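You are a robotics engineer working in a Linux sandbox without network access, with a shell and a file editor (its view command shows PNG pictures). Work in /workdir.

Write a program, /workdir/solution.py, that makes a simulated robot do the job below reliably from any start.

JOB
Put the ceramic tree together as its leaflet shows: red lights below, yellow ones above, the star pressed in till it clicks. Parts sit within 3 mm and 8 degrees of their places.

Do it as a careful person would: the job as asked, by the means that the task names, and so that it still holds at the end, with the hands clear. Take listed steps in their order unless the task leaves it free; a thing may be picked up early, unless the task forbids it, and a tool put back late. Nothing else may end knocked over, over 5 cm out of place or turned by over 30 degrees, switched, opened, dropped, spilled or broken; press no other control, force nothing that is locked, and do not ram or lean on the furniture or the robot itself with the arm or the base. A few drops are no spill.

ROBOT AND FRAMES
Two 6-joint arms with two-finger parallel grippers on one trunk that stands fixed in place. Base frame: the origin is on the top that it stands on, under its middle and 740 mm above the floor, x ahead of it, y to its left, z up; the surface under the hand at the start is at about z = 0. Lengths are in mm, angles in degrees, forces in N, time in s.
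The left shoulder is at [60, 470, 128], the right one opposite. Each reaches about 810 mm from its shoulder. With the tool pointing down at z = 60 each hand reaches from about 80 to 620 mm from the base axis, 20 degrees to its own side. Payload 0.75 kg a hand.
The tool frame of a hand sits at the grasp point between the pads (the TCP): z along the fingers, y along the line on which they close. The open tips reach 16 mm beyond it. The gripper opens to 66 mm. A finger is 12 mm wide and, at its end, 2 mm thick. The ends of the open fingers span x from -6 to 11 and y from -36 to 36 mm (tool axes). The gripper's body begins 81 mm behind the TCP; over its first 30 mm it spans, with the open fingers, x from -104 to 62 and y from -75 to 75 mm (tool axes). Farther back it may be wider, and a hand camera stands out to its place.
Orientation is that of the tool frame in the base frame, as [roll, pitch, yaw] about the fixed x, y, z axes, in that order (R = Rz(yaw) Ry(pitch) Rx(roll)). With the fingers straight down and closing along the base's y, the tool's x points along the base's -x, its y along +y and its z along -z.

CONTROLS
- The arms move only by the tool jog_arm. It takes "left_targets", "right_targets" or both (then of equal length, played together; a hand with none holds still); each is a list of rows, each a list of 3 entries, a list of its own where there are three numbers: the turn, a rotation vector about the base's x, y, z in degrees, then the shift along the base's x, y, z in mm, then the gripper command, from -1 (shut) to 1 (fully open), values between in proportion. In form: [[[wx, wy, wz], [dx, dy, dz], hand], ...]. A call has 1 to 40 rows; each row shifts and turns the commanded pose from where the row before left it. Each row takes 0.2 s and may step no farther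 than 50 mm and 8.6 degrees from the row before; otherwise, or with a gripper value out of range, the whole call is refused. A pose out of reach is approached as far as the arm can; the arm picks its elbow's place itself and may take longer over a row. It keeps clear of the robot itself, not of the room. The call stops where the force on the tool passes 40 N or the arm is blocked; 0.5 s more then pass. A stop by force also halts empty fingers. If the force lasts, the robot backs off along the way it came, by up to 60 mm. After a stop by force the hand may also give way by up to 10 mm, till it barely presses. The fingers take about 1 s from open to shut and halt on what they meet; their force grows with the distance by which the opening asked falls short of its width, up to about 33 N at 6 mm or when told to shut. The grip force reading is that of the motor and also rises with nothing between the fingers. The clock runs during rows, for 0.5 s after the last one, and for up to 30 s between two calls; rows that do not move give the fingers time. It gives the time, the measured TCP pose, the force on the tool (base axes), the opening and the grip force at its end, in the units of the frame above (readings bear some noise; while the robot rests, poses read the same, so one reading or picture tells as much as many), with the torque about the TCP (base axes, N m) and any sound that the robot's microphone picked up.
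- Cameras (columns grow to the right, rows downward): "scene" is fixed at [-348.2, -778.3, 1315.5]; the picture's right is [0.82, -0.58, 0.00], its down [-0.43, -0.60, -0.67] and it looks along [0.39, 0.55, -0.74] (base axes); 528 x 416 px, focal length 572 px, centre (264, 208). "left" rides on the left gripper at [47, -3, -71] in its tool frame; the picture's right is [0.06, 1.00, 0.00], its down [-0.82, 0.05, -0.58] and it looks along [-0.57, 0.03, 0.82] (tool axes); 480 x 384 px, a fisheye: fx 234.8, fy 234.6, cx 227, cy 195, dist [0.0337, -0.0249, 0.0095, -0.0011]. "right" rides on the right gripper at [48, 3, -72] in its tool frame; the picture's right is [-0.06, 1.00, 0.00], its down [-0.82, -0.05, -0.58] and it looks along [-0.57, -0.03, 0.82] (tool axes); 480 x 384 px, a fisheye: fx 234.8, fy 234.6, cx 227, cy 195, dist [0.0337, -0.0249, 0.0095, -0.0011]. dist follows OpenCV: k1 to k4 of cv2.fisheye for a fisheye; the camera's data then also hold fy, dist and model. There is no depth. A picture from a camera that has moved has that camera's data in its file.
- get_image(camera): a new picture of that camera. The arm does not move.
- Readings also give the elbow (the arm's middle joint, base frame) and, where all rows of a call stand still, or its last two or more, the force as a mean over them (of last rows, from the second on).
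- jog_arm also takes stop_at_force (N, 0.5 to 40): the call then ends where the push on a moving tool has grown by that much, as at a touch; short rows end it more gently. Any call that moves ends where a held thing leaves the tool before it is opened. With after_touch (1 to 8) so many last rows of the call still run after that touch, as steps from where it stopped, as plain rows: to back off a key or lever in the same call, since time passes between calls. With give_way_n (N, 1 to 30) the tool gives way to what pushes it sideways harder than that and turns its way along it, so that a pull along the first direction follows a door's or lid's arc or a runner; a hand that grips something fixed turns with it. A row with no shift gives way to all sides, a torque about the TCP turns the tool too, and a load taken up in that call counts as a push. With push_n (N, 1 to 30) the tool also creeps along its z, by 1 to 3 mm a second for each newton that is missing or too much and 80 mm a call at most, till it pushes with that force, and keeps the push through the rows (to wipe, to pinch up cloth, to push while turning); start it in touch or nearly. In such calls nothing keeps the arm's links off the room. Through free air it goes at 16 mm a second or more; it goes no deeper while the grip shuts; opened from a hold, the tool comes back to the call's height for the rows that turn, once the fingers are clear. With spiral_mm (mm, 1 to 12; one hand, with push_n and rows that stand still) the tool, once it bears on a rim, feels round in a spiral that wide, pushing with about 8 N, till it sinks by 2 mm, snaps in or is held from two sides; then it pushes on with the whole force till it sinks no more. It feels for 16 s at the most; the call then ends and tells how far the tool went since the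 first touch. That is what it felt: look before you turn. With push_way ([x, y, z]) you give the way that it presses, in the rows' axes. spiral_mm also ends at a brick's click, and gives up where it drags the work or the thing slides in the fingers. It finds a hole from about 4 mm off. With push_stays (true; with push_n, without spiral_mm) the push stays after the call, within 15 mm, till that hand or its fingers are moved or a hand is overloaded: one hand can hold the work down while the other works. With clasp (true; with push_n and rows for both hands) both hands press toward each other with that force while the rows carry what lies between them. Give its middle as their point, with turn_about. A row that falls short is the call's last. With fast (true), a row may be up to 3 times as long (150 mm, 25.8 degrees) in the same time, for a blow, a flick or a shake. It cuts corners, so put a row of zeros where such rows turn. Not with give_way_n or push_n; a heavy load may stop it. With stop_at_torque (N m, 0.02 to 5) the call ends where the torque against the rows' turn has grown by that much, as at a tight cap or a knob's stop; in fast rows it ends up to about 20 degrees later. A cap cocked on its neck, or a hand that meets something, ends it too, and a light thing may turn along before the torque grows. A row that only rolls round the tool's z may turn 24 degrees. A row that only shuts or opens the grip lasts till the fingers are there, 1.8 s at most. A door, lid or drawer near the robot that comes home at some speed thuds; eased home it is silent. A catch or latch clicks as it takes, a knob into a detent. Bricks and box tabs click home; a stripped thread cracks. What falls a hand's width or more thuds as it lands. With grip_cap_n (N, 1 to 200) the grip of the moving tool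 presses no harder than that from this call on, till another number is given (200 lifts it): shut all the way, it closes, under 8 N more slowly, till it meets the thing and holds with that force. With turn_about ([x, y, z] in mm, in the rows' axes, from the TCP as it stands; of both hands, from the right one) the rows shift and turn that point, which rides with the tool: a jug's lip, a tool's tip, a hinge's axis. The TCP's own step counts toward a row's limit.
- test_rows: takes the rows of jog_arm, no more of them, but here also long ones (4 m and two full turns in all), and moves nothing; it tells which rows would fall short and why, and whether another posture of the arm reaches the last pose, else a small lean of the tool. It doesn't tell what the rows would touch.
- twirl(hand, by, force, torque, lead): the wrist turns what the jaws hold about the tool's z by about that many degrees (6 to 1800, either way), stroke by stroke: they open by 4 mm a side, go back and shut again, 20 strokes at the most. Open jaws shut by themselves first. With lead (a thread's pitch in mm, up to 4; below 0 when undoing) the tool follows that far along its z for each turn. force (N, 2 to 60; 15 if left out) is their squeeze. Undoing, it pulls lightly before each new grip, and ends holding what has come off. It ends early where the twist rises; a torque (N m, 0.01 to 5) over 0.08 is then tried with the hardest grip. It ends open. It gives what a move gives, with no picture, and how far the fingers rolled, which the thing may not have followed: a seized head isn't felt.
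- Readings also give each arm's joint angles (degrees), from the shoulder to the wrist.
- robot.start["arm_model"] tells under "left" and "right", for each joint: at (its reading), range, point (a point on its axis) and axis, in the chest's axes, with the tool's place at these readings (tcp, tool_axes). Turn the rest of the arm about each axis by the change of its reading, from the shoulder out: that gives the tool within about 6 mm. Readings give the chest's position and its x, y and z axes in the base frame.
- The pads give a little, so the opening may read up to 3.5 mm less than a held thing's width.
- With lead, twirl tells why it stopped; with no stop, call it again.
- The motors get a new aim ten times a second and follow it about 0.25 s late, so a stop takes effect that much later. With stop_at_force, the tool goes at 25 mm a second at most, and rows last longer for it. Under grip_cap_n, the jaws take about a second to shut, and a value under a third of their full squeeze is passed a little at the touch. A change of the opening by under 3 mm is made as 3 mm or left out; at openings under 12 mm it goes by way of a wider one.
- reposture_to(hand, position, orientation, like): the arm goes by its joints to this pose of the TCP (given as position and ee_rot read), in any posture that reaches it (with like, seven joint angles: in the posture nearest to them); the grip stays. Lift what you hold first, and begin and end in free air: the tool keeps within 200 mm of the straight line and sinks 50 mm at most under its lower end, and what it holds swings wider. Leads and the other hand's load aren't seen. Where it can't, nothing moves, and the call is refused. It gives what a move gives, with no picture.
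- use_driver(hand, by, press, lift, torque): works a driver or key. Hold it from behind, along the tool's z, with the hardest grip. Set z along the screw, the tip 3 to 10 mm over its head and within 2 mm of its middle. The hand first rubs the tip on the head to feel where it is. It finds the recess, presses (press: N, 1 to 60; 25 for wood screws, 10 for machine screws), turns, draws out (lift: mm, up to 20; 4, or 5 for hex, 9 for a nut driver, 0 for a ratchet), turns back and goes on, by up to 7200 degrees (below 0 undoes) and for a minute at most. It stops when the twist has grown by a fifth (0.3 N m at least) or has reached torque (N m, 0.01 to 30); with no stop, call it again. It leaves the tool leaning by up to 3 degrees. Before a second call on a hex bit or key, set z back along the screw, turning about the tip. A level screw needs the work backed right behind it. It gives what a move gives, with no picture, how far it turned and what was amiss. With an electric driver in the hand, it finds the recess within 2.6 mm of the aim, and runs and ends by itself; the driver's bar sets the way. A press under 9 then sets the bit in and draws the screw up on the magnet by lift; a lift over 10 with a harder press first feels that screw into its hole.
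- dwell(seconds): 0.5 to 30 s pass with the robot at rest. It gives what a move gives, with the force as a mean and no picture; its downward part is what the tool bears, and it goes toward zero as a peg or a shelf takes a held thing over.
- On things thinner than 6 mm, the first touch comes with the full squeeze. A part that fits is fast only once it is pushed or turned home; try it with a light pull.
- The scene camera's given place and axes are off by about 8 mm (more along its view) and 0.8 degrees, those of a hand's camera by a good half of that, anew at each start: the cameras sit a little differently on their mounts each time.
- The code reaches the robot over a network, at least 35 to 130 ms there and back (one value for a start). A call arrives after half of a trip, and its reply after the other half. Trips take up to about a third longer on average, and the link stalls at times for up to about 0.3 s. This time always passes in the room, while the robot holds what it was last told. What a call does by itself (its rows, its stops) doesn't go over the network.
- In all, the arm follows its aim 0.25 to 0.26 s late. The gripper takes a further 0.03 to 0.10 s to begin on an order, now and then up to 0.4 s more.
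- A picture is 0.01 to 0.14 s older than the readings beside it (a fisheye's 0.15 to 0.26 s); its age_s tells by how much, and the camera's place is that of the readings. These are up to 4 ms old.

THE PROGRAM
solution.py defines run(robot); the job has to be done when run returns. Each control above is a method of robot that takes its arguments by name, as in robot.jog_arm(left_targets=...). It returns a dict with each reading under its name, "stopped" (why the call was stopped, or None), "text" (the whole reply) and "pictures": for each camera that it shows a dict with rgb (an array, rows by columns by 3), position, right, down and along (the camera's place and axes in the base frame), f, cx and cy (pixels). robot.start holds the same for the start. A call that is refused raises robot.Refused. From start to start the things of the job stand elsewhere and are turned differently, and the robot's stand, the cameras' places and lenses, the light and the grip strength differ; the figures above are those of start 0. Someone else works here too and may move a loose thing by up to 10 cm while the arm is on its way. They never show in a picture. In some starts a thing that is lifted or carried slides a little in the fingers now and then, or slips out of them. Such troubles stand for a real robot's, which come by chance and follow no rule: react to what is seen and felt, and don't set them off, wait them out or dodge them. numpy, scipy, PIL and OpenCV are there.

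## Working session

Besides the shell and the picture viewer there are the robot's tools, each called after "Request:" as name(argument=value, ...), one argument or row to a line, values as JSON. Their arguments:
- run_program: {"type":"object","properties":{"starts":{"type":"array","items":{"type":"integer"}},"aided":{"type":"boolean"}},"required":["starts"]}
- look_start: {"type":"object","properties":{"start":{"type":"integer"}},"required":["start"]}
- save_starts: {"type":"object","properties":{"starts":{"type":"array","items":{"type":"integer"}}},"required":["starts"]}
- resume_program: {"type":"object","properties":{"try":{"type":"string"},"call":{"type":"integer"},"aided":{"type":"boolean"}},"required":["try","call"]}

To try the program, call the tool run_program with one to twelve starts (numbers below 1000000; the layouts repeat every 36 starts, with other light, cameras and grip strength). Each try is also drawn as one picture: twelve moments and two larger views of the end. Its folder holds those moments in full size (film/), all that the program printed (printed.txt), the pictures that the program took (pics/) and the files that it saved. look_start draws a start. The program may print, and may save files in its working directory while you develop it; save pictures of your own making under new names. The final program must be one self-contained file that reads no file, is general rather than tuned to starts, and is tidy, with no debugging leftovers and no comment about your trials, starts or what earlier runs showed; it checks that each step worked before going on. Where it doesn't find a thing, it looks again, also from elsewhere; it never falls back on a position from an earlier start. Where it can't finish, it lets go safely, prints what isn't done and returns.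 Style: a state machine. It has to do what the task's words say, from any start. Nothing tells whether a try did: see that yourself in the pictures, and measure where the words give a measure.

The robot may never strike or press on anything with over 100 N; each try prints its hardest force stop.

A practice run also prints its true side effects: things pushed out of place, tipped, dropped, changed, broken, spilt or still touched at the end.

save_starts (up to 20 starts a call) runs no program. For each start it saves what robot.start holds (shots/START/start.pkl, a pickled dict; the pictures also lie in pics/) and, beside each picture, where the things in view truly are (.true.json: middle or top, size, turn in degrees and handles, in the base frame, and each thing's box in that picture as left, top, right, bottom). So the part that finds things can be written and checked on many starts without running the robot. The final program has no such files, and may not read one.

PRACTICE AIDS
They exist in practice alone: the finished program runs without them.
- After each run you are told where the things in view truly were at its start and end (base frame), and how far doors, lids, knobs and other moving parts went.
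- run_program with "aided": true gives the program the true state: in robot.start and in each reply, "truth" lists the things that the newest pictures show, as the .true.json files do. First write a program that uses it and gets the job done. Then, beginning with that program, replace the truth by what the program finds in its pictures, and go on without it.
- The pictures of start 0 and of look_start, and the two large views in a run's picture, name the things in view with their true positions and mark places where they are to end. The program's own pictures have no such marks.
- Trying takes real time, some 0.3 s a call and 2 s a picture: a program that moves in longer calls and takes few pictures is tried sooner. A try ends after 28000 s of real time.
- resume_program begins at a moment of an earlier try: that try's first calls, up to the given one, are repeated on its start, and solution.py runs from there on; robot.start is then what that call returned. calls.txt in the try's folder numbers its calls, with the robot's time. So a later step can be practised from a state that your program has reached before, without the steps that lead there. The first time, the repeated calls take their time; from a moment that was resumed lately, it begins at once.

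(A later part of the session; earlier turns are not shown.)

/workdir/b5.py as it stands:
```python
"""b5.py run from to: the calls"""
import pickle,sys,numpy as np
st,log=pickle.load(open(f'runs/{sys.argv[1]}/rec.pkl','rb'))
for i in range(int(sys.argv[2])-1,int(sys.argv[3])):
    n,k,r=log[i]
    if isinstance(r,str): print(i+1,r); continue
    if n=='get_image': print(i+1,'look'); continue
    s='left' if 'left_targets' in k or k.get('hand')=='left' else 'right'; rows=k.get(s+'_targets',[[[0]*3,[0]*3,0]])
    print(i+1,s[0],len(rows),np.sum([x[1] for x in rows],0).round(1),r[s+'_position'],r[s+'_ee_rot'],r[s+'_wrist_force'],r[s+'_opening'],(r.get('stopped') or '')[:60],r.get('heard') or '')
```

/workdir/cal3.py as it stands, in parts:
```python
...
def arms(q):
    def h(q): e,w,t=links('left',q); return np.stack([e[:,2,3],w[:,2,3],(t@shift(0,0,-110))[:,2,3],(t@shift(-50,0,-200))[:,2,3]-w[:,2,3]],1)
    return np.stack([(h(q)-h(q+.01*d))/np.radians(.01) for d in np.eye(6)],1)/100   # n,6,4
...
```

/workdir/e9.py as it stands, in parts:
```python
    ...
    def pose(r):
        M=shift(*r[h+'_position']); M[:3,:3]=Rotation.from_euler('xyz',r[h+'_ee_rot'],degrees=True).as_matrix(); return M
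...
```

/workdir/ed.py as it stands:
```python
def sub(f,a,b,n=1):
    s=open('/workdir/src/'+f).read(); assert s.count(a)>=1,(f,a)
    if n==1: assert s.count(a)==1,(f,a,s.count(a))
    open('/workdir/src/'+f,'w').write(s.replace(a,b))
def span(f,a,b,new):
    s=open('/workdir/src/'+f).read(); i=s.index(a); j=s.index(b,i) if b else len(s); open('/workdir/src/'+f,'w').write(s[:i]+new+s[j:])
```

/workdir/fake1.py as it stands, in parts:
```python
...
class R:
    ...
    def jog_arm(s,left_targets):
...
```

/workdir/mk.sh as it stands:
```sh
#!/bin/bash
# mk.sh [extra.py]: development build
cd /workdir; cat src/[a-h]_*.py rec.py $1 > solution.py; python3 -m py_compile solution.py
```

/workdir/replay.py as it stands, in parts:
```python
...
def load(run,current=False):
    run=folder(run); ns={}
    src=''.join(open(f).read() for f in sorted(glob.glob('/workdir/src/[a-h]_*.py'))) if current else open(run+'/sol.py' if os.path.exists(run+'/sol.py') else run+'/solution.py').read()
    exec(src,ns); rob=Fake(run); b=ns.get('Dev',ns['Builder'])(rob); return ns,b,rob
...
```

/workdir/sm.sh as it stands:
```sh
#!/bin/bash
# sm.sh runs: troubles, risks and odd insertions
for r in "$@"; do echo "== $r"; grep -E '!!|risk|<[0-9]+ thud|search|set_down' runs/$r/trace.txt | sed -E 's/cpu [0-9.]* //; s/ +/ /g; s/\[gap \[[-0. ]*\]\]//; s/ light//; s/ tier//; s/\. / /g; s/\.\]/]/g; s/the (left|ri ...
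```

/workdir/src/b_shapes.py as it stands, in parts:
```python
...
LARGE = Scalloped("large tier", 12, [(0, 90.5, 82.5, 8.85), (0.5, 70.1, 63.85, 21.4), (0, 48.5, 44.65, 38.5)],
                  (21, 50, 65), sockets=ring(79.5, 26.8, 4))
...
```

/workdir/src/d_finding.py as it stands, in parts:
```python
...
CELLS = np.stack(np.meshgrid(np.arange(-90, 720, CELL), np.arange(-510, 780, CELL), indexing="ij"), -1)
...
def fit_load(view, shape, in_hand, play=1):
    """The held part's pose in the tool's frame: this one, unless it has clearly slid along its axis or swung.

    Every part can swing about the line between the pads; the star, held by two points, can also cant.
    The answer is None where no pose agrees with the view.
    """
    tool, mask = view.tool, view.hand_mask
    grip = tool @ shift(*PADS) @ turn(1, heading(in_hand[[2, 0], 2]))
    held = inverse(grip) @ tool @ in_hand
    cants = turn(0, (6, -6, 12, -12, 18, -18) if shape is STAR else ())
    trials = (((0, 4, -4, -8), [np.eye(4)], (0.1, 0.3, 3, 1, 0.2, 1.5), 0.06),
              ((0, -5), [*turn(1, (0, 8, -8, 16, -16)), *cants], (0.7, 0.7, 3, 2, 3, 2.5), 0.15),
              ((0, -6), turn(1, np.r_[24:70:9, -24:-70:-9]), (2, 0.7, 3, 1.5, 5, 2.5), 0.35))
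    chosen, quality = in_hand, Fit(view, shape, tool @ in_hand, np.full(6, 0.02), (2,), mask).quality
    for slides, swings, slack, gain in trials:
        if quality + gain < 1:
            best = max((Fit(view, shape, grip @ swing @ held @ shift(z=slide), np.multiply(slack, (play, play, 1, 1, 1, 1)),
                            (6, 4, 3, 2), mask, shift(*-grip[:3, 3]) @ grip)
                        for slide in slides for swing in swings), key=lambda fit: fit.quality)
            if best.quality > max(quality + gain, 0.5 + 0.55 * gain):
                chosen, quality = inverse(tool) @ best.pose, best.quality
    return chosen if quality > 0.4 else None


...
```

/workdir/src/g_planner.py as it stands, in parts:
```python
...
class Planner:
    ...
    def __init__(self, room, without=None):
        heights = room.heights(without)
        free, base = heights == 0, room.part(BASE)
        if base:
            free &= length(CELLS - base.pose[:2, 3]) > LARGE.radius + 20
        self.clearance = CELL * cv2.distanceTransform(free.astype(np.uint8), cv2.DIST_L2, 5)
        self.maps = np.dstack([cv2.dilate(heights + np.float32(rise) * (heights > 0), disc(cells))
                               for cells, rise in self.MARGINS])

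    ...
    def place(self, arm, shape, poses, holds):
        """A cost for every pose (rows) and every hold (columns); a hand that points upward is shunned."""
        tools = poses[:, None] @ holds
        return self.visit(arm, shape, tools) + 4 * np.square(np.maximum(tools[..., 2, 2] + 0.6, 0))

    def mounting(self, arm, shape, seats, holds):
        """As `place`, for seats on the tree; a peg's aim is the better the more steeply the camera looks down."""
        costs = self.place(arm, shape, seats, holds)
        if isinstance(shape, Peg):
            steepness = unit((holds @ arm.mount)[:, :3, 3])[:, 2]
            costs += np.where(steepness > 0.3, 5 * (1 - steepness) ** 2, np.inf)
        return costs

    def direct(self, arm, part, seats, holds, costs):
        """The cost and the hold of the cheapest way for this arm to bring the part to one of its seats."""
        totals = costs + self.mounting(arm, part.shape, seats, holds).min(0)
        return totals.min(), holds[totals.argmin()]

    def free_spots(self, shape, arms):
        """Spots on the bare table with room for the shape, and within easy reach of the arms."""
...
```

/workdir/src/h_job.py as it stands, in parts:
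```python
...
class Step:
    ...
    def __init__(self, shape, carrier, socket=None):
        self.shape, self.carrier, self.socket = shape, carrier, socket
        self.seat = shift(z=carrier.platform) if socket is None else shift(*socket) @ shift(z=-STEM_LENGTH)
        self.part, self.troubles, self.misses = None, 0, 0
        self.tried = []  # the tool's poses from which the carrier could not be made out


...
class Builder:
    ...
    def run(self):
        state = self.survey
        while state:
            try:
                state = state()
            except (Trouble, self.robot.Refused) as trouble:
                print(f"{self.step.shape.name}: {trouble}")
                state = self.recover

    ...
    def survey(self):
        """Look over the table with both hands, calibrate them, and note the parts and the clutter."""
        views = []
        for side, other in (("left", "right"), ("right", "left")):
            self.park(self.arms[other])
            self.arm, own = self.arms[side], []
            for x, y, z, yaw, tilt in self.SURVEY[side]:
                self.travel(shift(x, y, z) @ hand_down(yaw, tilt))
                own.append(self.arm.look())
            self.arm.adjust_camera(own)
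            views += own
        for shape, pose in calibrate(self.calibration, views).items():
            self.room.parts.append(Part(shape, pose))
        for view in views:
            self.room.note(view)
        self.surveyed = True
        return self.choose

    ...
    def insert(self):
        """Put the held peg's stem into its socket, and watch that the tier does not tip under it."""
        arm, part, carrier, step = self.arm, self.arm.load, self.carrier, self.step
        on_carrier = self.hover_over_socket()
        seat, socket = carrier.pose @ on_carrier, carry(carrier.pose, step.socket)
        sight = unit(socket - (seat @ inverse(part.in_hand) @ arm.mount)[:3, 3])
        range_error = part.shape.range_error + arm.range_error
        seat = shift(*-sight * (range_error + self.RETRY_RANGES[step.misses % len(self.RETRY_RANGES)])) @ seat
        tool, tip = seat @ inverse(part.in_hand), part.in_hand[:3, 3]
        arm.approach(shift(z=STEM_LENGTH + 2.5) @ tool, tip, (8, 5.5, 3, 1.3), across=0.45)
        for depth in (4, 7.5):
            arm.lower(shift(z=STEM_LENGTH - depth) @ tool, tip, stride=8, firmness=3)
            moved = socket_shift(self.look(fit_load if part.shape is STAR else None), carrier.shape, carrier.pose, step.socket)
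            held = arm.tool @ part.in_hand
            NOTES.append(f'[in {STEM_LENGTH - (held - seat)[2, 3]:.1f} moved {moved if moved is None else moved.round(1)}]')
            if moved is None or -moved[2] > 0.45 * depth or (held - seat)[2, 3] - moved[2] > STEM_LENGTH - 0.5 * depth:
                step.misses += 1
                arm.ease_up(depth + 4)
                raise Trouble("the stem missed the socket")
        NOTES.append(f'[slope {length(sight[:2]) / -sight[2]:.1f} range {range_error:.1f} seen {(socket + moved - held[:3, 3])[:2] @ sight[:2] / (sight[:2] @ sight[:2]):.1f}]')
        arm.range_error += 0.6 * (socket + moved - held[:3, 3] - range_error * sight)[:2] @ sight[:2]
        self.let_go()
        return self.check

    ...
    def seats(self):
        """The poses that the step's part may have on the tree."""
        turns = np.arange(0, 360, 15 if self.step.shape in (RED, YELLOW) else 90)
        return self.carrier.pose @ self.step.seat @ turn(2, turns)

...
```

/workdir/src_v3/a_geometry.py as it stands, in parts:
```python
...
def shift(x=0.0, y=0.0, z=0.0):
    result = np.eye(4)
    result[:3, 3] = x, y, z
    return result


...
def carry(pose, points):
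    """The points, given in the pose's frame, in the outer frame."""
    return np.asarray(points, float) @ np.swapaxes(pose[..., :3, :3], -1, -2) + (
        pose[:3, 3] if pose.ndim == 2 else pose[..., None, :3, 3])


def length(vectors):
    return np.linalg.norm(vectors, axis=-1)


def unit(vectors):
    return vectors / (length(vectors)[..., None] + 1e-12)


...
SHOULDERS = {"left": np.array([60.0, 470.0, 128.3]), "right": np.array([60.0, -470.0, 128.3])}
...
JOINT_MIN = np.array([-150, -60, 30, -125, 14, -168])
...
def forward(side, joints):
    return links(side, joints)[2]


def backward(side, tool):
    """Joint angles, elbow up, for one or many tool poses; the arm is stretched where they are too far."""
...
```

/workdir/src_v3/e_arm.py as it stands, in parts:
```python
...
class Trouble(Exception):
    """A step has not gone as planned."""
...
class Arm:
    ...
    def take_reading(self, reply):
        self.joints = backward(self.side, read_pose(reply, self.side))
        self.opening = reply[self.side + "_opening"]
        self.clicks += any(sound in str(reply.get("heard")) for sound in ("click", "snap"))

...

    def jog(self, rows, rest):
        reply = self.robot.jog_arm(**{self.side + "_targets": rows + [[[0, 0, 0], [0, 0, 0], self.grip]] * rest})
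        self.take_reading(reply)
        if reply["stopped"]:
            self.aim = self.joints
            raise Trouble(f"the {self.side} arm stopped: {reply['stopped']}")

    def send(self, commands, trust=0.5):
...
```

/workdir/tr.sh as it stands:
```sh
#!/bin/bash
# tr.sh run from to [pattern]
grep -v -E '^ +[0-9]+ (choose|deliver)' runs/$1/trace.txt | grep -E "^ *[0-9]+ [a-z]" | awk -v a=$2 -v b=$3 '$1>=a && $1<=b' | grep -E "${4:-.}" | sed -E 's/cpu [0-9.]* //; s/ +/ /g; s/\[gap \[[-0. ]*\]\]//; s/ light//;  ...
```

View /workdir/tmp/a.png

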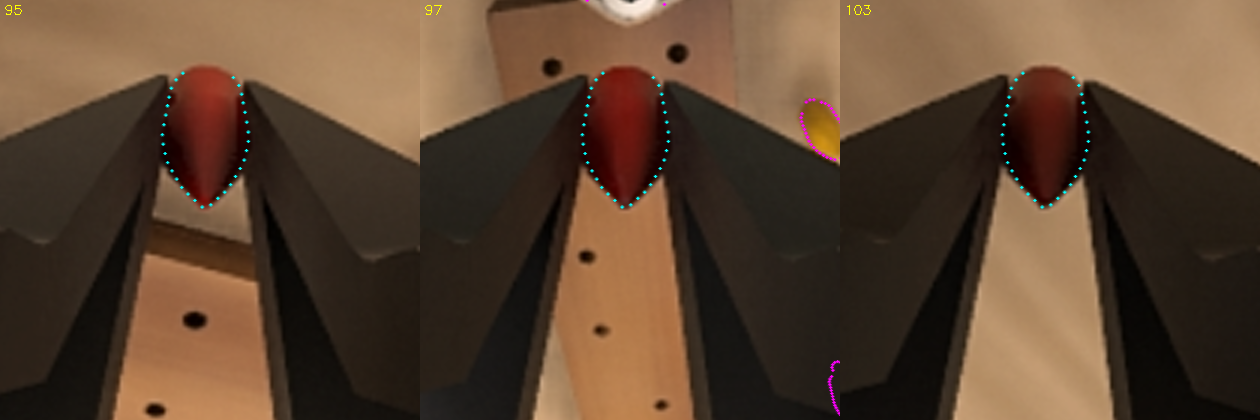

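```bash
cd /workdir; export OMP_NUM_THREADS=1 OPENBLAS_NUM_THREADS=1; python3 - <<'E'
from ed import *
sub('d_finding.py','quality > 0.4 else None','quality > 0.22 else None')
sub('e_arm.py','''    def jog(self, rows, rest):
        reply = self.robot.jog_arm(**{self.side + "_targets": rows + [[[0, 0, 0], [0, 0, 0], self.grip]] * rest})
        self.take_reading(reply)
        if reply["stopped"]:
            self.aim = self.joints
            raise Trouble(f"the {self.side} arm stopped: {reply['stopped']}")
''','''    def order(self, control, **arguments):
        """Call one of the robot's controls for this arm, and check that it has run to its end."""
        try:
            reply = control(**arguments)
            self.take_reading(reply)
            reason = reply["stopped"]
        except self.robot.Refused as refusal:
            reason = refusal
        if reason:
            self.aim = self.joints
            raise Trouble(f"the {self.side} arm stopped: {reason}")

    def bend_elbow(self):
        """Leave a stretched posture by way of the joints, since rows may fold the elbow the wrong way from there."""
        if self.joints[2] < JOINT_MIN[2] + 2:
            tool = forward(self.side, self.joints)
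            tool[:2, 3] += 60 * unit(SHOULDERS[self.side][:2] - tool[:2, 3])
            like = np.where(np.arange(7) == 3, 60, self.robot.start[self.side + "_joint angles"])
            self.order(self.robot.reposture_to, hand=self.side, position=tool[:3, 3].tolist(), like=like.tolist(),
                       orientation=Rotation.from_matrix(tool[:3, :3]).as_euler("xyz", degrees=True).tolist())
            self.aim = backward(self.side, tool)

    def jog(self, rows, rest):
        self.order(self.robot.jog_arm, **{self.side + "_targets": rows + [[[0, 0, 0], [0, 0, 0], self.grip]] * rest})
''')
sub('h_job.py','(Trouble, self.robot.Refused)','Trouble',n=0)
sub('h_job.py','''        views = []
        for side, other''','''        views = []
        for arm in self.arms.values():
            arm.bend_elbow()
        for side, other''')
sub('g_planner.py','''        if base:
            free &= length(CELLS - base.pose[:2, 3]) > LARGE.radius + 20
''','''        if base:
            self.axis = base.pose[:2, 3]
            free &= length(CELLS - self.axis) > LARGE.radius + 20
''')
span('g_planner.py','    def mounting(','    def direct(','''    def mounting(self, arm, shape, seats, holds):
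        """As `place`, for seats on the tree.

        A peg's aim is the better the more steeply the camera looks down, unless it looks from over the tree's top.
        """
        costs = self.place(arm, shape, seats, holds)
        if isinstance(shape, Peg):
            eyes, radial = (holds @ arm.mount)[:, :3, 3], seats[:, None, :2, 3] - self.axis
            steepness = unit(eyes)[:, 2]
            inward = -((carry(seats, eyes) - seats[:, None, :3, 3])[..., :2] * radial).sum(-1) / (length(radial) + 5)
            costs += np.where(steepness > 0.3, 5 * (1 - steepness) ** 2, np.inf) + 8 * np.clip((inward - 12) / 30, 0, 1)
        return costs

''')
sub('h_job.py','stride=8, firmness=3)','stride=8, firmness=6)')
sub('h_job.py','''                step.misses += 1
''','''                step.misses += 1
                step.tried.append(tool)
''')
sub('h_job.py',"# the tool's poses from which the carrier could not be made out","# the tool's poses in which the step has failed")
E
cat > x2.py <<'E'
class Dev(Builder):
    def choose(self): return None
E
./mk.sh x2.py
```

```text
(no output)
```

Request:
run_program(
  starts=[13,11,49],
)

```text
start 13: the program ran to its end; ended at 82 s after 30 calls; force stops 0; side effects: none; picture: runs/022_start13/film.png
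truly, at the start (base frame, mm): tree base middle [301.0, 250.0, 26.0], turned -96.0 degrees; large tree tier middle [351.0, 490.0, 33.0], turned 69.0 degrees; red peg light middle [181.0, -25.0, 19.0], turned -29.0 degrees; red peg light middle [171.0, 222.0, 19.0], turned -156.0 degrees; red peg light middle [393.0, -93.0, 19.0], turned -32.0 degrees; red peg light middle [407.0, 157.0, 19.0], turned 19.0 degrees; medium tree tier middle [464.0, 3.0, 31.0], turned 6.0 degrees; yellow peg light middle [491.0, 303.0, 19.0], turned 37.0 degrees; yellow peg light middle [358.0, -17.0, 19.0], turned -137.0 degrees; yellow peg light middle [452.0, -109.0, 19.0], turned 141.0 degrees; yellow peg light middle [329.0, -202.0, 19.0], turned 9.0 degrees; small tree tier middle [440.0, 238.0, 30.0], turned -176.0 degrees; star middle [127.0, 76.0, 6.0], turned 85.0 degrees; peg block middle [290.0, -25.0, 8.0], turned -90.0 degrees; long brown ray middle [285.0, -266.0, 14.0], turned 88.0 degrees; long brown ray middle [379.0, -266.0, 14.0], turned 90.0 degrees
truly, at the end (base frame, mm): tree base middle [301.0, 250.0, 26.0], turned -96.0 degrees; large tree tier middle [351.0, 490.0, 33.0], turned 69.0 degrees; red peg light middle [181.0, -25.0, 19.0], turned -29.0 degrees; red peg light middle [171.0, 222.0, 19.0], turned -156.0 degrees; red peg light middle [393.0, -93.0, 19.0], turned -32.0 degrees; red peg light middle [407.0, 157.0, 19.0], turned 19.0 degrees; medium tree tier middle [464.0, 3.0, 31.0], turned 6.0 degrees; yellow peg light middle [491.0, 303.0, 19.0], turned 37.0 degrees; yellow peg light middle [358.0, -17.0, 19.0], turned -137.0 degrees; yellow peg light middle [452.0, -109.0, 19.0], turned 141.0 degrees; small tree tier middle [440.0, 238.0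, 30.0], turned -176.0 degrees; star middle [127.0, 76.0, 6.0], turned 85.0 degrees; peg block middle [290.0, -25.0, 8.0], turned -90.0 degrees; long brown ray middle [285.0, -266.0, 14.0], turned 88.0 degrees; long brown ray middle [379.0, -266.0, 14.0], turned 90.0 degrees; ray rest middle [400.0, -275.0, 5.0], turned -90.0 degrees
large tier: the right arm stopped: stopped in row 40 (right hand): the arm was blocked; the commanded pose is now the measured one

start 11: the program ran to its end; ended at 71 s after 26 calls; force stops 0; side effects: none; picture: runs/022_start11/film.png
truly, at the start (base frame, mm): tree base middle [286.0, 254.0, 26.0], turned -90.0 degrees; large tree tier middle [267.0, 445.0, 33.0], turned 166.0 degrees; red peg light middle [378.0, 130.0, 19.0], turned 18.0 degrees; red peg light middle [500.0, 212.0, 19.0], turned -164.0 degrees; red peg light middle [198.0, 151.0, 19.0], turned -34.0 degrees; red peg light middle [444.0, -4.0, 19.0], turned -171.0 degrees; medium tree tier middle [468.0, 107.0, 31.0], turned -92.0 degrees; yellow peg light middle [502.0, -57.0, 19.0], turned 10.0 degrees; yellow peg light middle [492.0, 3.0, 19.0], turned 74.0 degrees; yellow peg light middle [217.0, -38.0, 19.0], turned 40.0 degrees; yellow peg light middle [217.0, 94.0, 19.0], turned -153.0 degrees; small tree tier middle [471.0, 390.0, 30.0], turned -45.0 degrees; star middle [386.0, -80.0, 6.0], turned 89.0 degrees; peg block middle [290.0, 25.0, 8.0], turned -90.0 degrees; long brown ray middle [285.0, -216.0, 14.0], turned 88.0 degrees; short teal ray middle [332.0, -230.0, 14.0], turned 88.0 degrees
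truly, at the end (base frame, mm): tree base middle [286.0, 254.0, 26.0], turned -90.0 degrees; large tree tier middle [267.0, 445.0, 33.0], turned 166.0 degrees; red peg light middle [378.0, 130.0, 19.0], turned 18.0 degrees; red peg light middle [500.0, 212.0, 19.0], turned -164.0 degrees; red peg light middle [198.0, 151.0, 19.0], turned -34.0 degrees; red peg light middle [444.0, -4.0, 19.0], turned -171.0 degrees; medium tree tier middle [468.0, 107.0, 31.0], turned -92.0 degrees; yellow peg light middle [502.0, -57.0, 19.0], turned 10.0 degrees; yellow peg light middle [492.0, 3.0, 19.0], turned 74.0 degrees; yellow peg light middle [217.0, -38.0, 19.0], turned 40.0 degrees; yellow peg light middle [217.0, 94.0, 19.0], turned -153.0 degrees; small tree tier middle [471.0, 390.0, 30.0], turned -45.0 degrees; star middle [386.0, -80.0, 6.0], turned 89.0 degrees; peg block middle [290.0, 25.0, 8.0], turned -90.0 degrees; long brown ray middle [285.0, -216.0, 14.0], turned 88.0 degrees; short teal ray middle [332.0, -230.0, 14.0], turned 88.0 degrees

start 49: the program ran to its end; ended at 70 s after 25 calls; force stops 0; side effects: none; picture: runs/022_start49/film.png
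truly, at the start (base frame, mm): tree base middle [301.0, 250.0, 26.0], turned -96.0 degrees; large tree tier middle [351.0, 490.0, 33.0], turned 69.0 degrees; red peg light middle [181.0, -25.0, 19.0], turned -29.0 degrees; red peg light middle [171.0, 222.0, 19.0], turned -156.0 degrees; red peg light middle [393.0, -93.0, 19.0], turned -32.0 degrees; red peg light middle [407.0, 157.0, 19.0], turned 19.0 degrees; medium tree tier middle [464.0, 3.0, 31.0], turned 6.0 degrees; yellow peg light middle [491.0, 303.0, 19.0], turned 37.0 degrees; yellow peg light middle [358.0, -17.0, 19.0], turned -137.0 degrees; yellow peg light middle [452.0, -109.0, 19.0], turned 141.0 degrees; yellow peg light middle [329.0, -202.0, 19.0], turned 9.0 degrees; small tree tier middle [440.0, 238.0, 30.0], turned -176.0 degrees; star middle [127.0, 76.0, 6.0], turned 85.0 degrees; peg block middle [290.0, -25.0, 8.0], turned -90.0 degrees; long brown ray middle [285.0, -266.0, 14.0], turned 88.0 degrees; short teal ray middle [332.0, -280.0, 14.0], turned 88.0 degrees
truly, at the end (base frame, mm): tree base middle [301.0, 250.0, 26.0], turned -96.0 degrees; large tree tier middle [351.0, 490.0, 33.0], turned 69.0 degrees; red peg light middle [181.0, -25.0, 19.0], turned -29.0 degrees; red peg light middle [171.0, 222.0, 19.0], turned -156.0 degrees; red peg light middle [393.0, -93.0, 19.0], turned -32.0 degrees; red peg light middle [407.0, 157.0, 19.0], turned 19.0 degrees; medium tree tier middle [464.0, 3.0, 31.0], turned 6.0 degrees; yellow peg light middle [491.0, 303.0, 19.0], turned 37.0 degrees; yellow peg light middle [358.0, -17.0, 19.0], turned -137.0 degrees; yellow peg light middle [452.0, -109.0, 19.0], turned 141.0 degrees; small tree tier middle [440.0, 238.0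, 30.0], turned -176.0 degrees; star middle [127.0, 76.0, 6.0], turned 85.0 degrees; peg block middle [290.0, -25.0, 8.0], turned -90.0 degrees; long brown ray middle [285.0, -266.0, 14.0], turned 88.0 degrees; long brown ray middle [379.0, -266.0, 14.0], turned 90.0 degrees; short teal ray middle [332.0, -280.0, 14.0], turned 88.0 degrees
```

```bash
cd /workdir; export OMP_NUM_THREADS=1 OPENBLAS_NUM_THREADS=1; python3 - <<'E'
import pickle
for run in ('13','49','11'):
  st,log=pickle.load(open(f'runs/022_start{run}/rec.pkl','rb')); print(run,st['right_joint angles'],st['right_position'])
  for i in list(range(0,6 if run=='13' else 2)):
    n,k,r=log[i]
    if isinstance(r,str): print(i+1,r); continue
    if n=='get_image': continue
    s='left' if 'left_targets' in k else 'right'
    print(i+1,n,s,len(k.get(s+'_targets',[])),r.get(s+'_position'),r.get(s+'_ee_rot'),r.get(s+'_joint angles'),r.get('stopped'),r.get('heard'))
    if n=='reposture_to' and run=='13': print(k, r['text'][-400:])
E
```

```text
13 [64.4, 50.9, 0.0, 9.9, 0.0, 120.2, 64.1] [288.9, 6.6, 217.1]
1 reposture_to right 0 [284.6, -2.2, 224.9] [-178.1, -0.9, -179.8] [64.4, 54.0, 0.0, 1.9, 0.0, 126.2, 64.1] None None
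{'hand': 'right', 'position': [262.92396200183885, -47.48553826965275, 217.09999999999982], 'like': [64.4, 50.9, 0.0, 60.0, 0.0, 120.2, 64.1], 'orientation': [-179.1, -0.39999999999998787, -179.8]} 2.9, 443.1, 432.0]
right_position: [284.6, -2.2, 224.9]
right_ee_rot: [-178.1, -0.9, -179.8]
right_wrist_force: [2.8, 5.9, 5.5]
right_moment: [0.14, -0.08, 0.06]
right_opening: 65.9
right_finger_force: 0.1
right_joint angles: [64.4, 54.0, 0.0, 1.9, 0.0, 126.2, 64.1]
right_elbow: [180.1, -220.0, 255.9]
chest position: [0.1, 0.1, 127.8]
chest axes: [[1.0, 0.0, 0.0], [0.0, 1.0, 0.0], [0.0, 0.0, 1.0]]
2 jog_arm right 40 [475.7, -200.1, 304.2] [176.1, 5.0, 179.7] [32.8, 45.0, 0.0, 2.1, 0.7, 126.7, 33.3] stopped in row 40 (right hand): the arm was blocked; the commanded pose is now the measured one None
3 jog_arm right 2 [475.7, -200.1, 304.2] [176.1, 5.0, 179.7] [32.8, 44.9, 0.0, 2.1, 0.7, 126.7, 33.3] None None
4 jog_arm right 3 [475.6, -200.1, 304.3] [176.1, 5.0, 179.7] [32.8, 44.9, 0.0, 2.2, 0.7, 126.7, 33.3] None None
5 reposture_to right 0 [427.6, -230.8, 289.1] [177.1, 3.3, 179.7] [32.8, 15.3, 0.0, 58.0, 0.7, 102.5, 33.1] None None
{'hand': 'right', 'position': [425.28010905298015, -232.7788704682403, 304.3000000000002], 'like': [64.4, 50.9, 0.0, 60.0, 0.0, 120.2, 64.1], 'orientation': [176.10000000000002, 4.999999999999995, 179.7]} 
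right_position: [427.6, -230.8, 289.1]
right_ee_rot: [177.1, 3.3, 179.7]
right_wrist_force: [1.3, 0.9, -1.7]
right_moment: [0.12, -0.09, -0.01]
right_opening: 65.9
right_finger_force: 0.0
right_joint angles: [32.8, 15.3, 0.0, 58.0, 0.7, 102.5, 33.1]
right_elbow: [175.0, -395.8, 402.0]
chest position: [0.1, 0.1, 127.8]
chest axes: [[1.0, 0.0, 0.0], [0.0, 1.0, 0.0], [0.0, 0.0, 1.0]]
stops so far: 1
6 jog_arm right 20 [300.7, -497.9, 306.0] [179.8, 7.1, 179.9] [-7.5, -24.7, 0.0, 99.5, 1.1, 98.3, -7.2] None None
49 [63.2, 35.3, 0.0, 39.2, 0.0, 106.5, 63.0] [288.3, -16.6, 218.8]
1 jog_arm right 34 [300.8, -499.1, 307.5] [179.4, 7.0, -179.9] [-8.2, -24.6, 0.0, 99.1, 1.6, 98.6, -8.0] None None
2 jog_arm left 10 [279.1, 170.4, 288.2] [179.6, 7.8, 179.9] [57.4, 0.6, 0.0, 78.1, -6.8, 97.4, 56.2] None None
11 [63.9, 42.1, 0.0, 27.2, 0.1, 111.9, 63.7] [289.2, -1.3, 217.9]
1 reposture_to right 0 [264.1, -53.8, 202.4] [-177.3, -1.3, -179.9] [63.9, 23.7, 0.0, 61.9, 0.0, 97.4, 63.7] None None
2 jog_arm right 32 [300.1, -499.5, 306.3] [179.7, 7.0, -179.8] [-8.0, -24.7, 0.0, 99.4, 1.2, 98.4, -8.0] None None
```

```bash
cd /workdir; export OMP_NUM_THREADS=1 OPENBLAS_NUM_THREADS=1; python3 - <<'E'
from ed import *
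span('e_arm.py','    def bend_elbow(self):','    def jog(','''    def bend_elbow(self):
        """Leave a stretched posture by way of the joints, since rows may fold the elbow the wrong way from there."""
        for pull in (80, 110, 140):
            if self.joints[2] > JOINT_MIN[2] + 2:
                return
            tool = forward(self.side, self.joints)
            tool[:3, 3] += *pull * unit(SHOULDERS[self.side][:2] - tool[:2, 3]), 20
            like = list(self.robot.start[self.side + "_joint angles"])
            like[1], like[3], like[5] = backward(self.side, tool)[[1, 2, 4]].tolist()
            self.order(self.robot.reposture_to, hand=self.side, position=tool[:3, 3].tolist(), like=like,
                       orientation=Rotation.from_matrix(tool[:3, :3]).as_euler("xyz", degrees=True).tolist())
            self.aim = backward(self.side, tool)

''')
sub('e_arm.py','tool[:3, 3] += *pull * unit(SHOULDERS[self.side][:2] - tool[:2, 3]), 20','tool = shift(*pull * unit(SHOULDERS[self.side][:2] - tool[:2, 3]), 20) @ tool')
E
./mk.sh
```

```text
(no output)
```

Request:
run_program(
  starts=[13,10,14,17,20,27],
  aided=true,
)

```text
start 13: the program ran to its end; ended at 1070 s after 625 calls; force stops 0; side effects: none; picture: runs/023_start13/film.png
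truly, at the start (base frame, mm): tree base middle [301.0, 250.0, 26.0], turned -96.0 degrees; large tree tier middle [351.0, 490.0, 33.0], turned 69.0 degrees; red peg light middle [181.0, -25.0, 19.0], turned -29.0 degrees; red peg light middle [171.0, 222.0, 19.0], turned -156.0 degrees; red peg light middle [393.0, -93.0, 19.0], turned -32.0 degrees; red peg light middle [407.0, 157.0, 19.0], turned 19.0 degrees; medium tree tier middle [464.0, 3.0, 31.0], turned 6.0 degrees; yellow peg light middle [491.0, 303.0, 19.0], turned 37.0 degrees; yellow peg light middle [358.0, -17.0, 19.0], turned -137.0 degrees; yellow peg light middle [452.0, -109.0, 19.0], turned 141.0 degrees; yellow peg light middle [329.0, -202.0, 19.0], turned 9.0 degrees; small tree tier middle [440.0, 238.0, 30.0], turned -176.0 degrees; star middle [127.0, 76.0, 6.0], turned 85.0 degrees; peg block middle [290.0, -25.0, 8.0], turned -90.0 degrees; long brown ray middle [285.0, -266.0, 14.0], turned 88.0 degrees; long brown ray middle [379.0, -266.0, 14.0], turned 90.0 degrees
truly, at the end (base frame, mm): tree base middle [301.0, 250.0, 26.0], turned -96.0 degrees; large tree tier middle [302.0, 250.0, 69.0], turned -96.0 degrees; red peg light middle [293.0, 171.0, 72.0], turned 156.0 degrees; red peg light middle [381.0, 241.0, 72.0], turned 167.0 degrees; red peg light middle [310.0, 329.0, 72.0], turned 127.0 degrees; red peg light middle [223.0, 259.0, 72.0], turned 56.0 degrees; medium tree tier middle [302.0, 250.0, 117.0], turned -6.0 degrees; yellow peg light middle [343.0, 283.0, 122.0], turned -18.0 degrees; yellow peg light middle [269.0, 290.0, 122.0], turned -54.0 degrees; yellow peg light middle [261.0, 216.0, 122.0], turned -128.0 degrees; yellow peg light middle [335.0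, 209.0, 122.0], turned -115.0 degrees; small tree tier middle [303.0, 250.0, 162.0], turned -6.0 degrees; star middle [303.0, 250.0, 211.0], turned -6.0 degrees; clock back middle [365.0, -530.0, 28.0], turned -90.0 degrees; short teal ray middle [332.0, -280.0, 14.0], turned 88.0 degrees; long brown ray middle [285.0, -266.0, 14.0], turned 88.0 degrees
large tier: the right arm stopped: row 1 steps farther than a row can; nothing moved
while backing off: the right arm stopped: stopped in row 6 (right hand): the arm was blocked; the commanded pose is now the measured one
red light: cannot tell how it lies in the fingers
The tree is put together.

start 10: the program ran to its end; ended at 1234 s after 685 calls; force stops 0; side effects: none; picture: runs/023_start10/film.png
truly, at the start (base frame, mm): tree base middle [291.0, 136.0, 26.0], turned -94.0 degrees; large tree tier middle [365.0, 350.0, 33.0], turned 88.0 degrees; red peg light middle [149.0, 66.0, 19.0], turned -47.0 degrees; red peg light middle [140.0, 215.0, 19.0], turned 73.0 degrees; red peg light middle [342.0, 34.0, 19.0], turned -149.0 degrees; red peg light middle [185.0, 94.0, 19.0], turned 158.0 degrees; medium tree tier middle [391.0, -62.0, 31.0], turned -89.0 degrees; yellow peg light middle [91.0, 9.0, 19.0], turned -19.0 degrees; yellow peg light middle [125.0, 3.0, 19.0], turned 143.0 degrees; yellow peg light middle [171.0, 197.0, 19.0], turned -175.0 degrees; yellow peg light middle [434.0, 77.0, 19.0], turned 53.0 degrees; small tree tier middle [430.0, 157.0, 30.0], turned -62.0 degrees; star middle [349.0, -195.0, 6.0], turned -141.0 degrees; peg block middle [240.0, -75.0, 8.0], turned -90.0 degrees; long brown ray middle [329.0, -316.0, 14.0], turned 90.0 degrees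; long brown ray middle [423.0, -316.0, 14.0], turned 92.0 degrees
truly, at the end (base frame, mm): tree base middle [291.0, 136.0, 26.0], turned -94.0 degrees; large tree tier middle [291.0, 136.0, 69.0], turned -4.0 degrees; red peg light middle [369.0, 131.0, 72.0], turned 99.0 degrees; red peg light middle [285.0, 57.0, 72.0], turned 11.0 degrees; red peg light middle [212.0, 141.0, 72.0], turned -34.0 degrees; medium tree tier middle [291.0, 136.0, 117.0], turned -4.0 degrees; yellow peg light middle [331.0, 171.0, 122.0], turned -2.0 degrees; yellow peg light middle [251.0, 101.0, 122.0], turned 63.0 degrees; yellow peg light middle [256.0, 176.0, 122.0], turned 167.0 degrees; yellow peg light middle [326.0, 96.0, 122.0], turned -163.0 degrees; small tree tier middle [291.0, 136.0, 162.0], turned -94.0 degrees; star middle [291.0, 136.0, 211.0], turned 176.0 degrees; clock back middle [316.0, -580.0, 28.0], turned -90.0 degrees; short teal ray middle [282.0, -330.0, 14.0], turned 88.0 degrees; long brown ray middle [329.0, -316.0, 14.0], turned 90.0 degrees; short teal ray middle [376.0, -330.0, 14.0], turned 90.0 degrees
red light: it has swung in the fingers
red light: it has swung in the fingers
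red light: it has swung in the fingers
red light: cannot tell how it lies in the fingers
yellow light: the stem missed the socket
yellow light: the stem missed the socket
yellow light: it has not stayed in its socket
star: it has swung in the fingers
The tree is put together.

start 14: the program ran to its end; ended at 937 s after 520 calls; force stops 0; side effects: none; picture: runs/023_start14/film.png
truly, at the start (base frame, mm): tree base middle [210.0, 74.0, 26.0], turned -105.0 degrees; large tree tier middle [197.0, 263.0, 33.0], turned -91.0 degrees; red peg light middle [340.0, -135.0, 19.0], turned -27.0 degrees; red peg light middle [109.0, -107.0, 19.0], turned 60.0 degrees; red peg light middle [322.0, 45.0, 19.0], turned 5.0 degrees; red peg light middle [342.0, 10.0, 19.0], turned 159.0 degrees; medium tree tier middle [444.0, -101.0, 31.0], turned -164.0 degrees; yellow peg light middle [344.0, 118.0, 19.0], turned -78.0 degrees; yellow peg light middle [504.0, 85.0, 19.0], turned -145.0 degrees; yellow peg light middle [175.0, -75.0, 19.0], turned -158.0 degrees; yellow peg light middle [431.0, 153.0, 19.0], turned -163.0 degrees; small tree tier middle [353.0, 199.0, 30.0], turned -88.0 degrees; star middle [298.0, -271.0, 6.0], turned 150.0 degrees; peg block middle [290.0, -125.0, 8.0], turned -90.0 degrees; long brown ray middle [285.0, -366.0, 14.0], turned 88.0 degrees; short teal ray middle [332.0, -380.0, 14.0], turned 88.0 degrees
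truly, at the end (base frame, mm): tree base middle [210.0, 74.0, 26.0], turned -105.0 degrees; large tree tier middle [211.0, 74.0, 69.0], turned -104.0 degrees; red peg light middle [134.0, 93.0, 72.0], turned -88.0 degrees; red peg light middle [287.0, 54.0, 72.0], turned -30.0 degrees; red peg light middle [231.0, 150.0, 72.0], turned -91.0 degrees; medium tree tier middle [211.0, 74.0, 117.0], turned -103.0 degrees; yellow peg light middle [256.0, 101.0, 122.0], turned 121.0 degrees; yellow peg light middle [165.0, 46.0, 122.0], turned 107.0 degrees; yellow peg light middle [183.0, 119.0, 122.0], turned 57.0 degrees; small tree tier middle [210.0, 73.0, 162.0], turned -14.0 degrees; star middle [210.0, 73.0, 211.0], turned 77.0 degrees; short teal ray middle [332.0, -380.0, 14.0], turned 88.0 degrees; long brown ray middle [285.0, -366.0, 14.0], turned 88.0 degrees; clock back middle [365.0, -630.0, 28.0], turned -90.0 degrees; long brown ray middle [379.0, -366.0, 14.0], turned 90.0 degrees; short teal ray middle [426.0, -380.0, 14.0], turned 90.0 degrees
The tree is put together.

start 17: the program ran to its end; ended at 889 s after 511 calls; force stops 0; side effects: none; picture: runs/023_start17/film.png
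truly, at the start (base frame, mm): tree base middle [222.0, 298.0, 26.0], turned -101.0 degrees; large tree tier middle [293.0, 536.0, 33.0], turned 0.0 degrees; red peg light middle [362.0, 159.0, 19.0], turned -177.0 degrees; medium tree tier middle [460.0, 87.0, 31.0], turned 166.0 degrees; yellow peg light middle [352.0, 5.0, 19.0], turned 142.0 degrees; yellow peg light middle [355.0, 111.0, 19.0], turned 102.0 degrees; yellow peg light middle [458.0, -62.0, 19.0], turned -47.0 degrees; small tree tier middle [488.0, 420.0, 30.0], turned -157.0 degrees; star middle [350.0, 218.0, 6.0], turned 151.0 degrees; clock back middle [365.0, -480.0, 28.0], turned -90.0 degrees; clock leaflet middle [674.0, -510.0, 133.0], turned -90.0 degrees; short teal ray middle [426.0, -230.0, 14.0], turned 90.0 degrees; short teal ray middle [332.0, -230.0, 14.0], turned 88.0 degrees; long brown ray middle [379.0, -216.0, 14.0], turned 90.0 degrees; ray rest middle [400.0, -225.0, 5.0], turned -90.0 degrees; clock dial middle [445.0, -715.0, 7.0], turned -115.0 degrees
truly, at the end (base frame, mm): large tree tier middle [222.0, 298.0, 69.0], turned 169.0 degrees; red peg light middle [236.0, 376.0, 72.0], turned -70.0 degrees; red peg light middle [299.0, 283.0, 72.0], turned -110.0 degrees; red peg light middle [206.0, 220.0, 72.0], turned 161.0 degrees; medium tree tier middle [221.0, 298.0, 117.0], turned 170.0 degrees; yellow peg light middle [264.0, 328.0, 122.0], turned -62.0 degrees; yellow peg light middle [191.0, 342.0, 122.0], turned 97.0 degrees; yellow peg light middle [251.0, 254.0, 122.0], turned 48.0 degrees; small tree tier middle [221.0, 297.0, 162.0], turned 170.0 degrees; star middle [221.0, 297.0, 211.0], turned -10.0 degrees; clock back middle [365.0, -480.0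, 28.0], turned -90.0 degrees; short teal ray middle [332.0, -230.0, 14.0], turned 88.0 degrees; clock dial middle [445.0, -715.0, 7.0], turned -115.0 degrees; long brown ray middle [285.0, -216.0, 14.0], turned 88.0 degrees; long brown ray middle [379.0, -216.0, 14.0], turned 90.0 degrees; short teal ray middle [426.0, -230.0, 14.0], turned 90.0 degrees
The tree is put together.

start 20: the program ran to its end; ended at 672 s after 394 calls; force stops 0; side effects: none; picture: runs/023_start20/film.png
truly, at the start (base frame, mm): tree base middle [296.0, 383.0, 26.0], turned 105.0 degrees; large tree tier middle [183.0, 657.0, 33.0], turned 33.0 degrees; red peg light middle [411.0, 324.0, 19.0], turned 115.0 degrees; red peg light middle [111.0, 252.0, 19.0], turned 35.0 degrees; red peg light middle [186.0, 394.0, 19.0], turned 44.0 degrees; red peg light middle [275.0, -43.0, 19.0], turned -106.0 degrees; medium tree tier middle [404.0, 159.0, 31.0], turned -20.0 degrees; yellow peg light middle [468.0, 440.0, 19.0], turned -50.0 degrees; yellow peg light middle [202.0, 255.0, 19.0], turned 52.0 degrees; yellow peg light middle [384.0, 38.0, 19.0], turned 15.0 degrees; small tree tier middle [433.0, 528.0, 30.0], turned -72.0 degrees; star middle [319.0, -17.0, 6.0], turned 126.0 degrees; clock back middle [315.0, -380.0, 28.0], turned -90.0 degrees; clock dial middle [395.0, -615.0, 7.0], turned -115.0 degrees; clock leaflet middle [624.0, -410.0, 133.0], turned -90.0 degrees; tree leaflet middle [624.0, 330.0, 133.0], turned -90.0 degrees
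truly, at the end (base frame, mm): tree base middle [296.0, 383.0, 26.0], turned 105.0 degrees; large tree tier middle [295.0, 383.0, 69.0], turned 15.0 degrees; red peg light middle [219.0, 363.0, 72.0], turned 144.0 degrees; red peg light middle [274.0, 460.0, 72.0], turned 39.0 degrees; red peg light middle [186.0, 394.0, 19.0], turned 44.0 degrees; medium tree tier middle [404.0, 159.0, 31.0], turned -20.0 degrees; yellow peg light middle [202.0, 255.0, 19.0], turned 52.0 degrees; yellow peg light middle [384.0, 38.0, 19.0], turned 15.0 degrees; small tree tier middle [433.0, 528.0, 30.0], turned -72.0 degrees; star middle [319.0, -17.0, 6.0], turned 126.0 degrees; clock back middle [315.0, -380.0, 28.0], turned -90.0 degrees; clock dial middle [395.0, -615.0, 7.0], turned -115.0 degrees; clock leaflet middle [624.0, -410.0, 133.0], turned -90.0 degrees; tree leaflet middle [624.0, 330.0, 133.0], turned -90.0 degrees
red light: the fingers met something on the way down
red light: the fingers met something on the way down
red light: the left arm falls short by 15 mm
red light: the left arm falls short by 29 mm
red light: the fingers met something on the way down
red light: the left arm falls short by 20 mm
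red light: the fingers met something on the way down
red light: the left arm falls short by 20 mm
red light: the fingers met something on the way down
red light: the left arm falls short by 19 mm
red light: the fingers met something on the way down
red light: the fingers met something on the way down
red light: the fingers met something on the way down
red light: the left arm falls short by 25 mm
red light: the left arm falls short by 27 mm
Not done: red light not in place, medium tier not in place, yellow light not in place, yellow light not in place, yellow light not in place, yellow light not in place, small tier not in place, star not in place, star not pressed in.

start 27: the program ran to its end; ended at 1095 s after 596 calls; force stops 0; side effects: none; picture: runs/023_start27/film.png
truly, at the start (base frame, mm): tree base middle [198.0, 113.0, 26.0], turned -145.0 degrees; large tree tier middle [232.0, 330.0, 33.0], turned 167.0 degrees; red peg light middle [282.0, -244.0, 19.0], turned 152.0 degrees; red peg light middle [451.0, 139.0, 19.0], turned 148.0 degrees; red peg light middle [151.0, -30.0, 19.0], turned 133.0 degrees; red peg light middle [354.0, 160.0, 19.0], turned -96.0 degrees; medium tree tier middle [469.0, -92.0, 31.0], turned 23.0 degrees; yellow peg light middle [542.0, 131.0, 19.0], turned -62.0 degrees; yellow peg light middle [85.0, -85.0, 19.0], turned 35.0 degrees; yellow peg light middle [441.0, 17.0, 19.0], turned -150.0 degrees; yellow peg light middle [337.0, 36.0, 19.0], turned -55.0 degrees; small tree tier middle [505.0, 299.0, 30.0], turned 113.0 degrees; star middle [374.0, -60.0, 6.0], turned -115.0 degrees; peg block middle [299.0, -102.0, 8.0], turned -90.0 degrees; tree leaflet middle [671.0, 66.0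, 133.0], turned -90.0 degrees; long brown ray middle [286.0, -366.0, 14.0], turned 88.0 degrees
truly, at the end (base frame, mm): tree base middle [198.0, 112.0, 26.0], turned -145.0 degrees; large tree tier middle [198.0, 111.0, 69.0], turned 35.0 degrees; red peg light middle [243.0, 47.0, 72.0], turned -175.0 degrees; red peg light middle [153.0, 176.0, 72.0], turned 81.0 degrees; red peg light middle [133.0, 66.0, 72.0], turned 150.0 degrees; red peg light middle [262.0, 156.0, 72.0], turned -151.0 degrees; medium tree tier middle [197.0, 111.0, 117.0], turned 35.0 degrees; yellow peg light middle [249.0, 102.0, 122.0], turned 176.0 degrees; yellow peg light middle [207.0, 163.0, 122.0], turned 69.0 degrees; yellow peg light middle [145.0, 120.0, 122.0], turned -106.0 degrees; yellow peg light middle [188.0, 59.0, 122.0], turned -34.0 degrees; small tree tier middle [197.0, 111.0, 162.0], turned 125.0 degrees; star middle [197.0, 111.0, 211.0], turned 124.0 degrees; short teal ray middle [332.0, -380.0, 14.0], turned 88.0 degrees; long brown ray middle [286.0, -366.0, 14.0], turned 88.0 degrees; clock back middle [366.0, -630.0, 28.0], turned -90.0 degrees
star: the right arm stopped: stopped in row 33 (right hand): the held thing left the tool; the commanded pose is now the measured one
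the star has slipped out of the fingers
star: the stem missed the socket
star: the stem missed the socket
The tree is put together.
```

```bash
cd /workdir; export OMP_NUM_THREADS=1 OPENBLAS_NUM_THREADS=1; ./sm.sh 023_start20 023_start13 023_start10 023_start27 023_start14 023_start17; python3 b5.py 023_start13 1 6; ./tr.sh 023_start20 125 200
```

```text
== 023_start20
 179 grasp red left cost 9.4 at [184 396 54] !! the fingers met something on the way down
 193 grasp red left cost 9.9 at [185 395 65] !! the fingers met something on the way down
 209 grasp red left cost 11.4 at [186 394 49] !! the left arm falls short by 15 mm
 225 grasp red left cost 12.2 at [187 395 63] !! the left arm falls short by 29 mm
 239 grasp red left cost 13.2 at [184 395 59] !! the fingers met something on the way down
 255 grasp red left cost 13.9 at [187 394 54] !! the left arm falls short by 20 mm
 269 grasp red left cost 15.5 at [183 397 64] !! the fingers met something on the way down
 285 grasp red left cost 16.4 at [188 394 54] !! the left arm falls short by 20 mm
 300 grasp red left cost 17.2 at [184 397 69] !! the fingers met something on the way down
 316 grasp red left cost 18.5 at [186 394 52] !! the left arm falls short by 19 mm
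 330 grasp red left cost 19.7 at [185 395 55] !! the fingers met something on the way down
 344 grasp red left cost 20.8 at [185 396 54] !! the fingers met something on the way down
 358 grasp red left cost 22.0 at [183 396 53] !! the fingers met something on the way down
 374 grasp red left cost 22.2 at [188 395 59] !! the left arm falls short by 25 mm
 390 grasp red left cost 23.2 at [187 394 60] !! the left arm falls short by 27 mm
0.3:2.0/3.8 0.5:2.1/2.8 0.5:2.2/2.4 
== 023_start13
 4 survey large right cost 0.0 at [283 -5 234] !! the right arm stopped: row 1 steps farther than a row can; nothing mov
 63 set_down large left cost 6.2 at [561 512 106] 
 195 grasp red left cost 2.8 at [391 -85 64] !! cannot tell how it lies in the fingers
 209 set_down red left cost 2.8 at [153 -33 70] 
 474 set_down yellow right cost 11.1 at [137 -63 74] 
0.5:2.0/2.8 0.5:2.1/3.2 0.5:2.2/1.7 0.5:2.2/4.0 1.4:2.4/1.6 1.4:2.1/0.4 2.2:1.4/1.4 0.1:1.4/7.6 0.3:2.7/4.6 
== 023_start10
 57 set_down large left cost 6.1 at [528 493 111] 
 180 insert red left cost 3.5 at [291 208 156] !! it has swung in the fingers
 184 insert red left cost 3.5 at [292 228 128] !! it has swung in the fingers
 187 insert red left cost 3.5 at [289 226 130] !! it has swung in the fingers
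 190 set_down red left cost 3.5 at [373 404 66] !! cannot tell how it lies in the fingers
 202 set_down red left cost 3.5 at [373 404 65] 
 399 insert yellow right cost 3.3 at [248 102 140] [in 3.8 moved [-1.1 -0.5 -2.4]] !! the stem missed the socket
 418 insert yellow right cost 3.3 at [246 99 142] [in 4.8 moved [-0.5 -0.4 -2.3]] !! the stem missed the socket
 484 check yellow left cost 6.3 at [358 171 207] [share 0.49] !! it has not stayed in its socket
 631 insert star right cost 0.8 at [290 127 276] !! it has swung in the fingers
0.3:2.0/4.0 0.8:2.1/1.1 0.3:1.9/5.5 0.5:2.1/2.6 1.5:2.1/1.9 1.4:2.0/0.6 0.1:2.0/15.8 0.6:2.1/2.3 1.4:2.2/1.7 0.6:2.7/3.5 
== 023_start27
 479 insert star right cost 0.7 at [299 29 229] <479 thud> !! row 33 (right hand): the held thing 
 485 search star left cost 0.7 at [359 46 168] 
 522 insert star left cost 1.6 at [207 121 230] [in 2.0 moved [-0.4 -0.7 -0.1]] !! the stem missed the socket
 549 insert star left cost 1.6 at [208 121 232] [in 3.2 moved [-0.6 -0.9 -0.1]] [in 3.3 moved [-0.5 -1 0.2]] !! the stem missed the socket
1.2:2.0/1.9 0.5:2.0/2.1 0.5:2.0/1.8 0.7:2.0/-1.2 1.2:2.0/2.1 1.3:2.0/2.2 0.7:1.3/2.3 1.3:2.1/1.6 0.8:3.1/1.2 
== 023_start14
 455 set_down star right cost 10.7 at [ 129 -132 66] 
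1.3:2.0/2.7 0.3:2.2/5.2 0.2:2.0/6.4 0.7:2.1/1.7 1.3:2.4/2.0 1.2:2.0/2.3 1.0:2.2/2.0 1.3:2.2/2.1 0.5:3.3/4.0 
== 023_start17
0.2:2.0/4.5 1.8:2.1/1.9 0.4:2.0/2.9 0.2:2.1/4.8 1.3:2.1/1.7 0.5:2.0/6.0 1.2:2.4/3.4 0.0:2.8/-24.0 0.6:3.9/4.3 
1 r 1 [0 0 0] [283.1, -5.1, 233.8] [-178.6, -0.6, -179.8] [2.4, 4.9, 4.1] 65.9  
2 r 1 [0 0 0] [283.1, -5.1, 233.9] [-178.6, -0.6, -179.8] [2.2, 4.2, 3.8] 65.9  
3 r 1 [0 0 0] [283.1, -5.1, 234.0] [-178.6, -0.6, -179.8] [2.2, 3.8, 2.7] 65.9  
4 row 1 steps farther than a row can; nothing moved
5 r 6 [-13.6 -28.3 -24.3] [283.5, -4.3, 229.0] [-178.1, -0.8, -179.8] [1.2, 3.1, 3.6] 65.9 stopped in row 6 (right hand): the arm was blocked; the comm 
6 r 1 [0 0 0] [249.8, -73.7, 235.7] [-176.3, -1.5, -179.9] [2.8, 8.4, 3.6] 65.9  
 133 insert red left cost 3.8 at [276. 456. 130.] [in 4.4 moved [0.2 0.1 0.4]] [in 7.7 moved [ 0.1 -0.1 0.4]] [slope 0.5 range 2.1 seen 2.8]
 134 check red left cost 3.8 at [276. 456. 130.] [share 0.86]
 136 inspect red left cost 3.9 at [444. 349. 81.] 
 148 grasp red left cost 3.9 at [413. 324. 71.] 
 166 insert red left cost 3.9 at [224. 364. 131.] [in 4.1 moved [-0.1 0.2 -0. ]] [in 7.2 moved [ 0.1 0.1 -0.1]] [slope 0.5 range 2.2 seen 2.4]
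 167 check red left cost 3.9 at [224. 364. 131.] [share 0.78]
 169 inspect red left cost 9.4 at [167. 333. 73.] 
 179 grasp red left cost 9.4 at [184. 396. 54.] !! the fingers met something on the way down
 181 recover red left cost 9.4 at [185. 394. 92.] 
 183 inspect red left cost 9.9 at [167. 335. 74.] 
 193 grasp red left cost 9.9 at [185. 395. 65.] !! the fingers met something on the way down
 195 recover red left cost 9.9 at [185. 394. 110.] 
 197 inspect red left cost 11.4 at [166. 335. 75.] 
```

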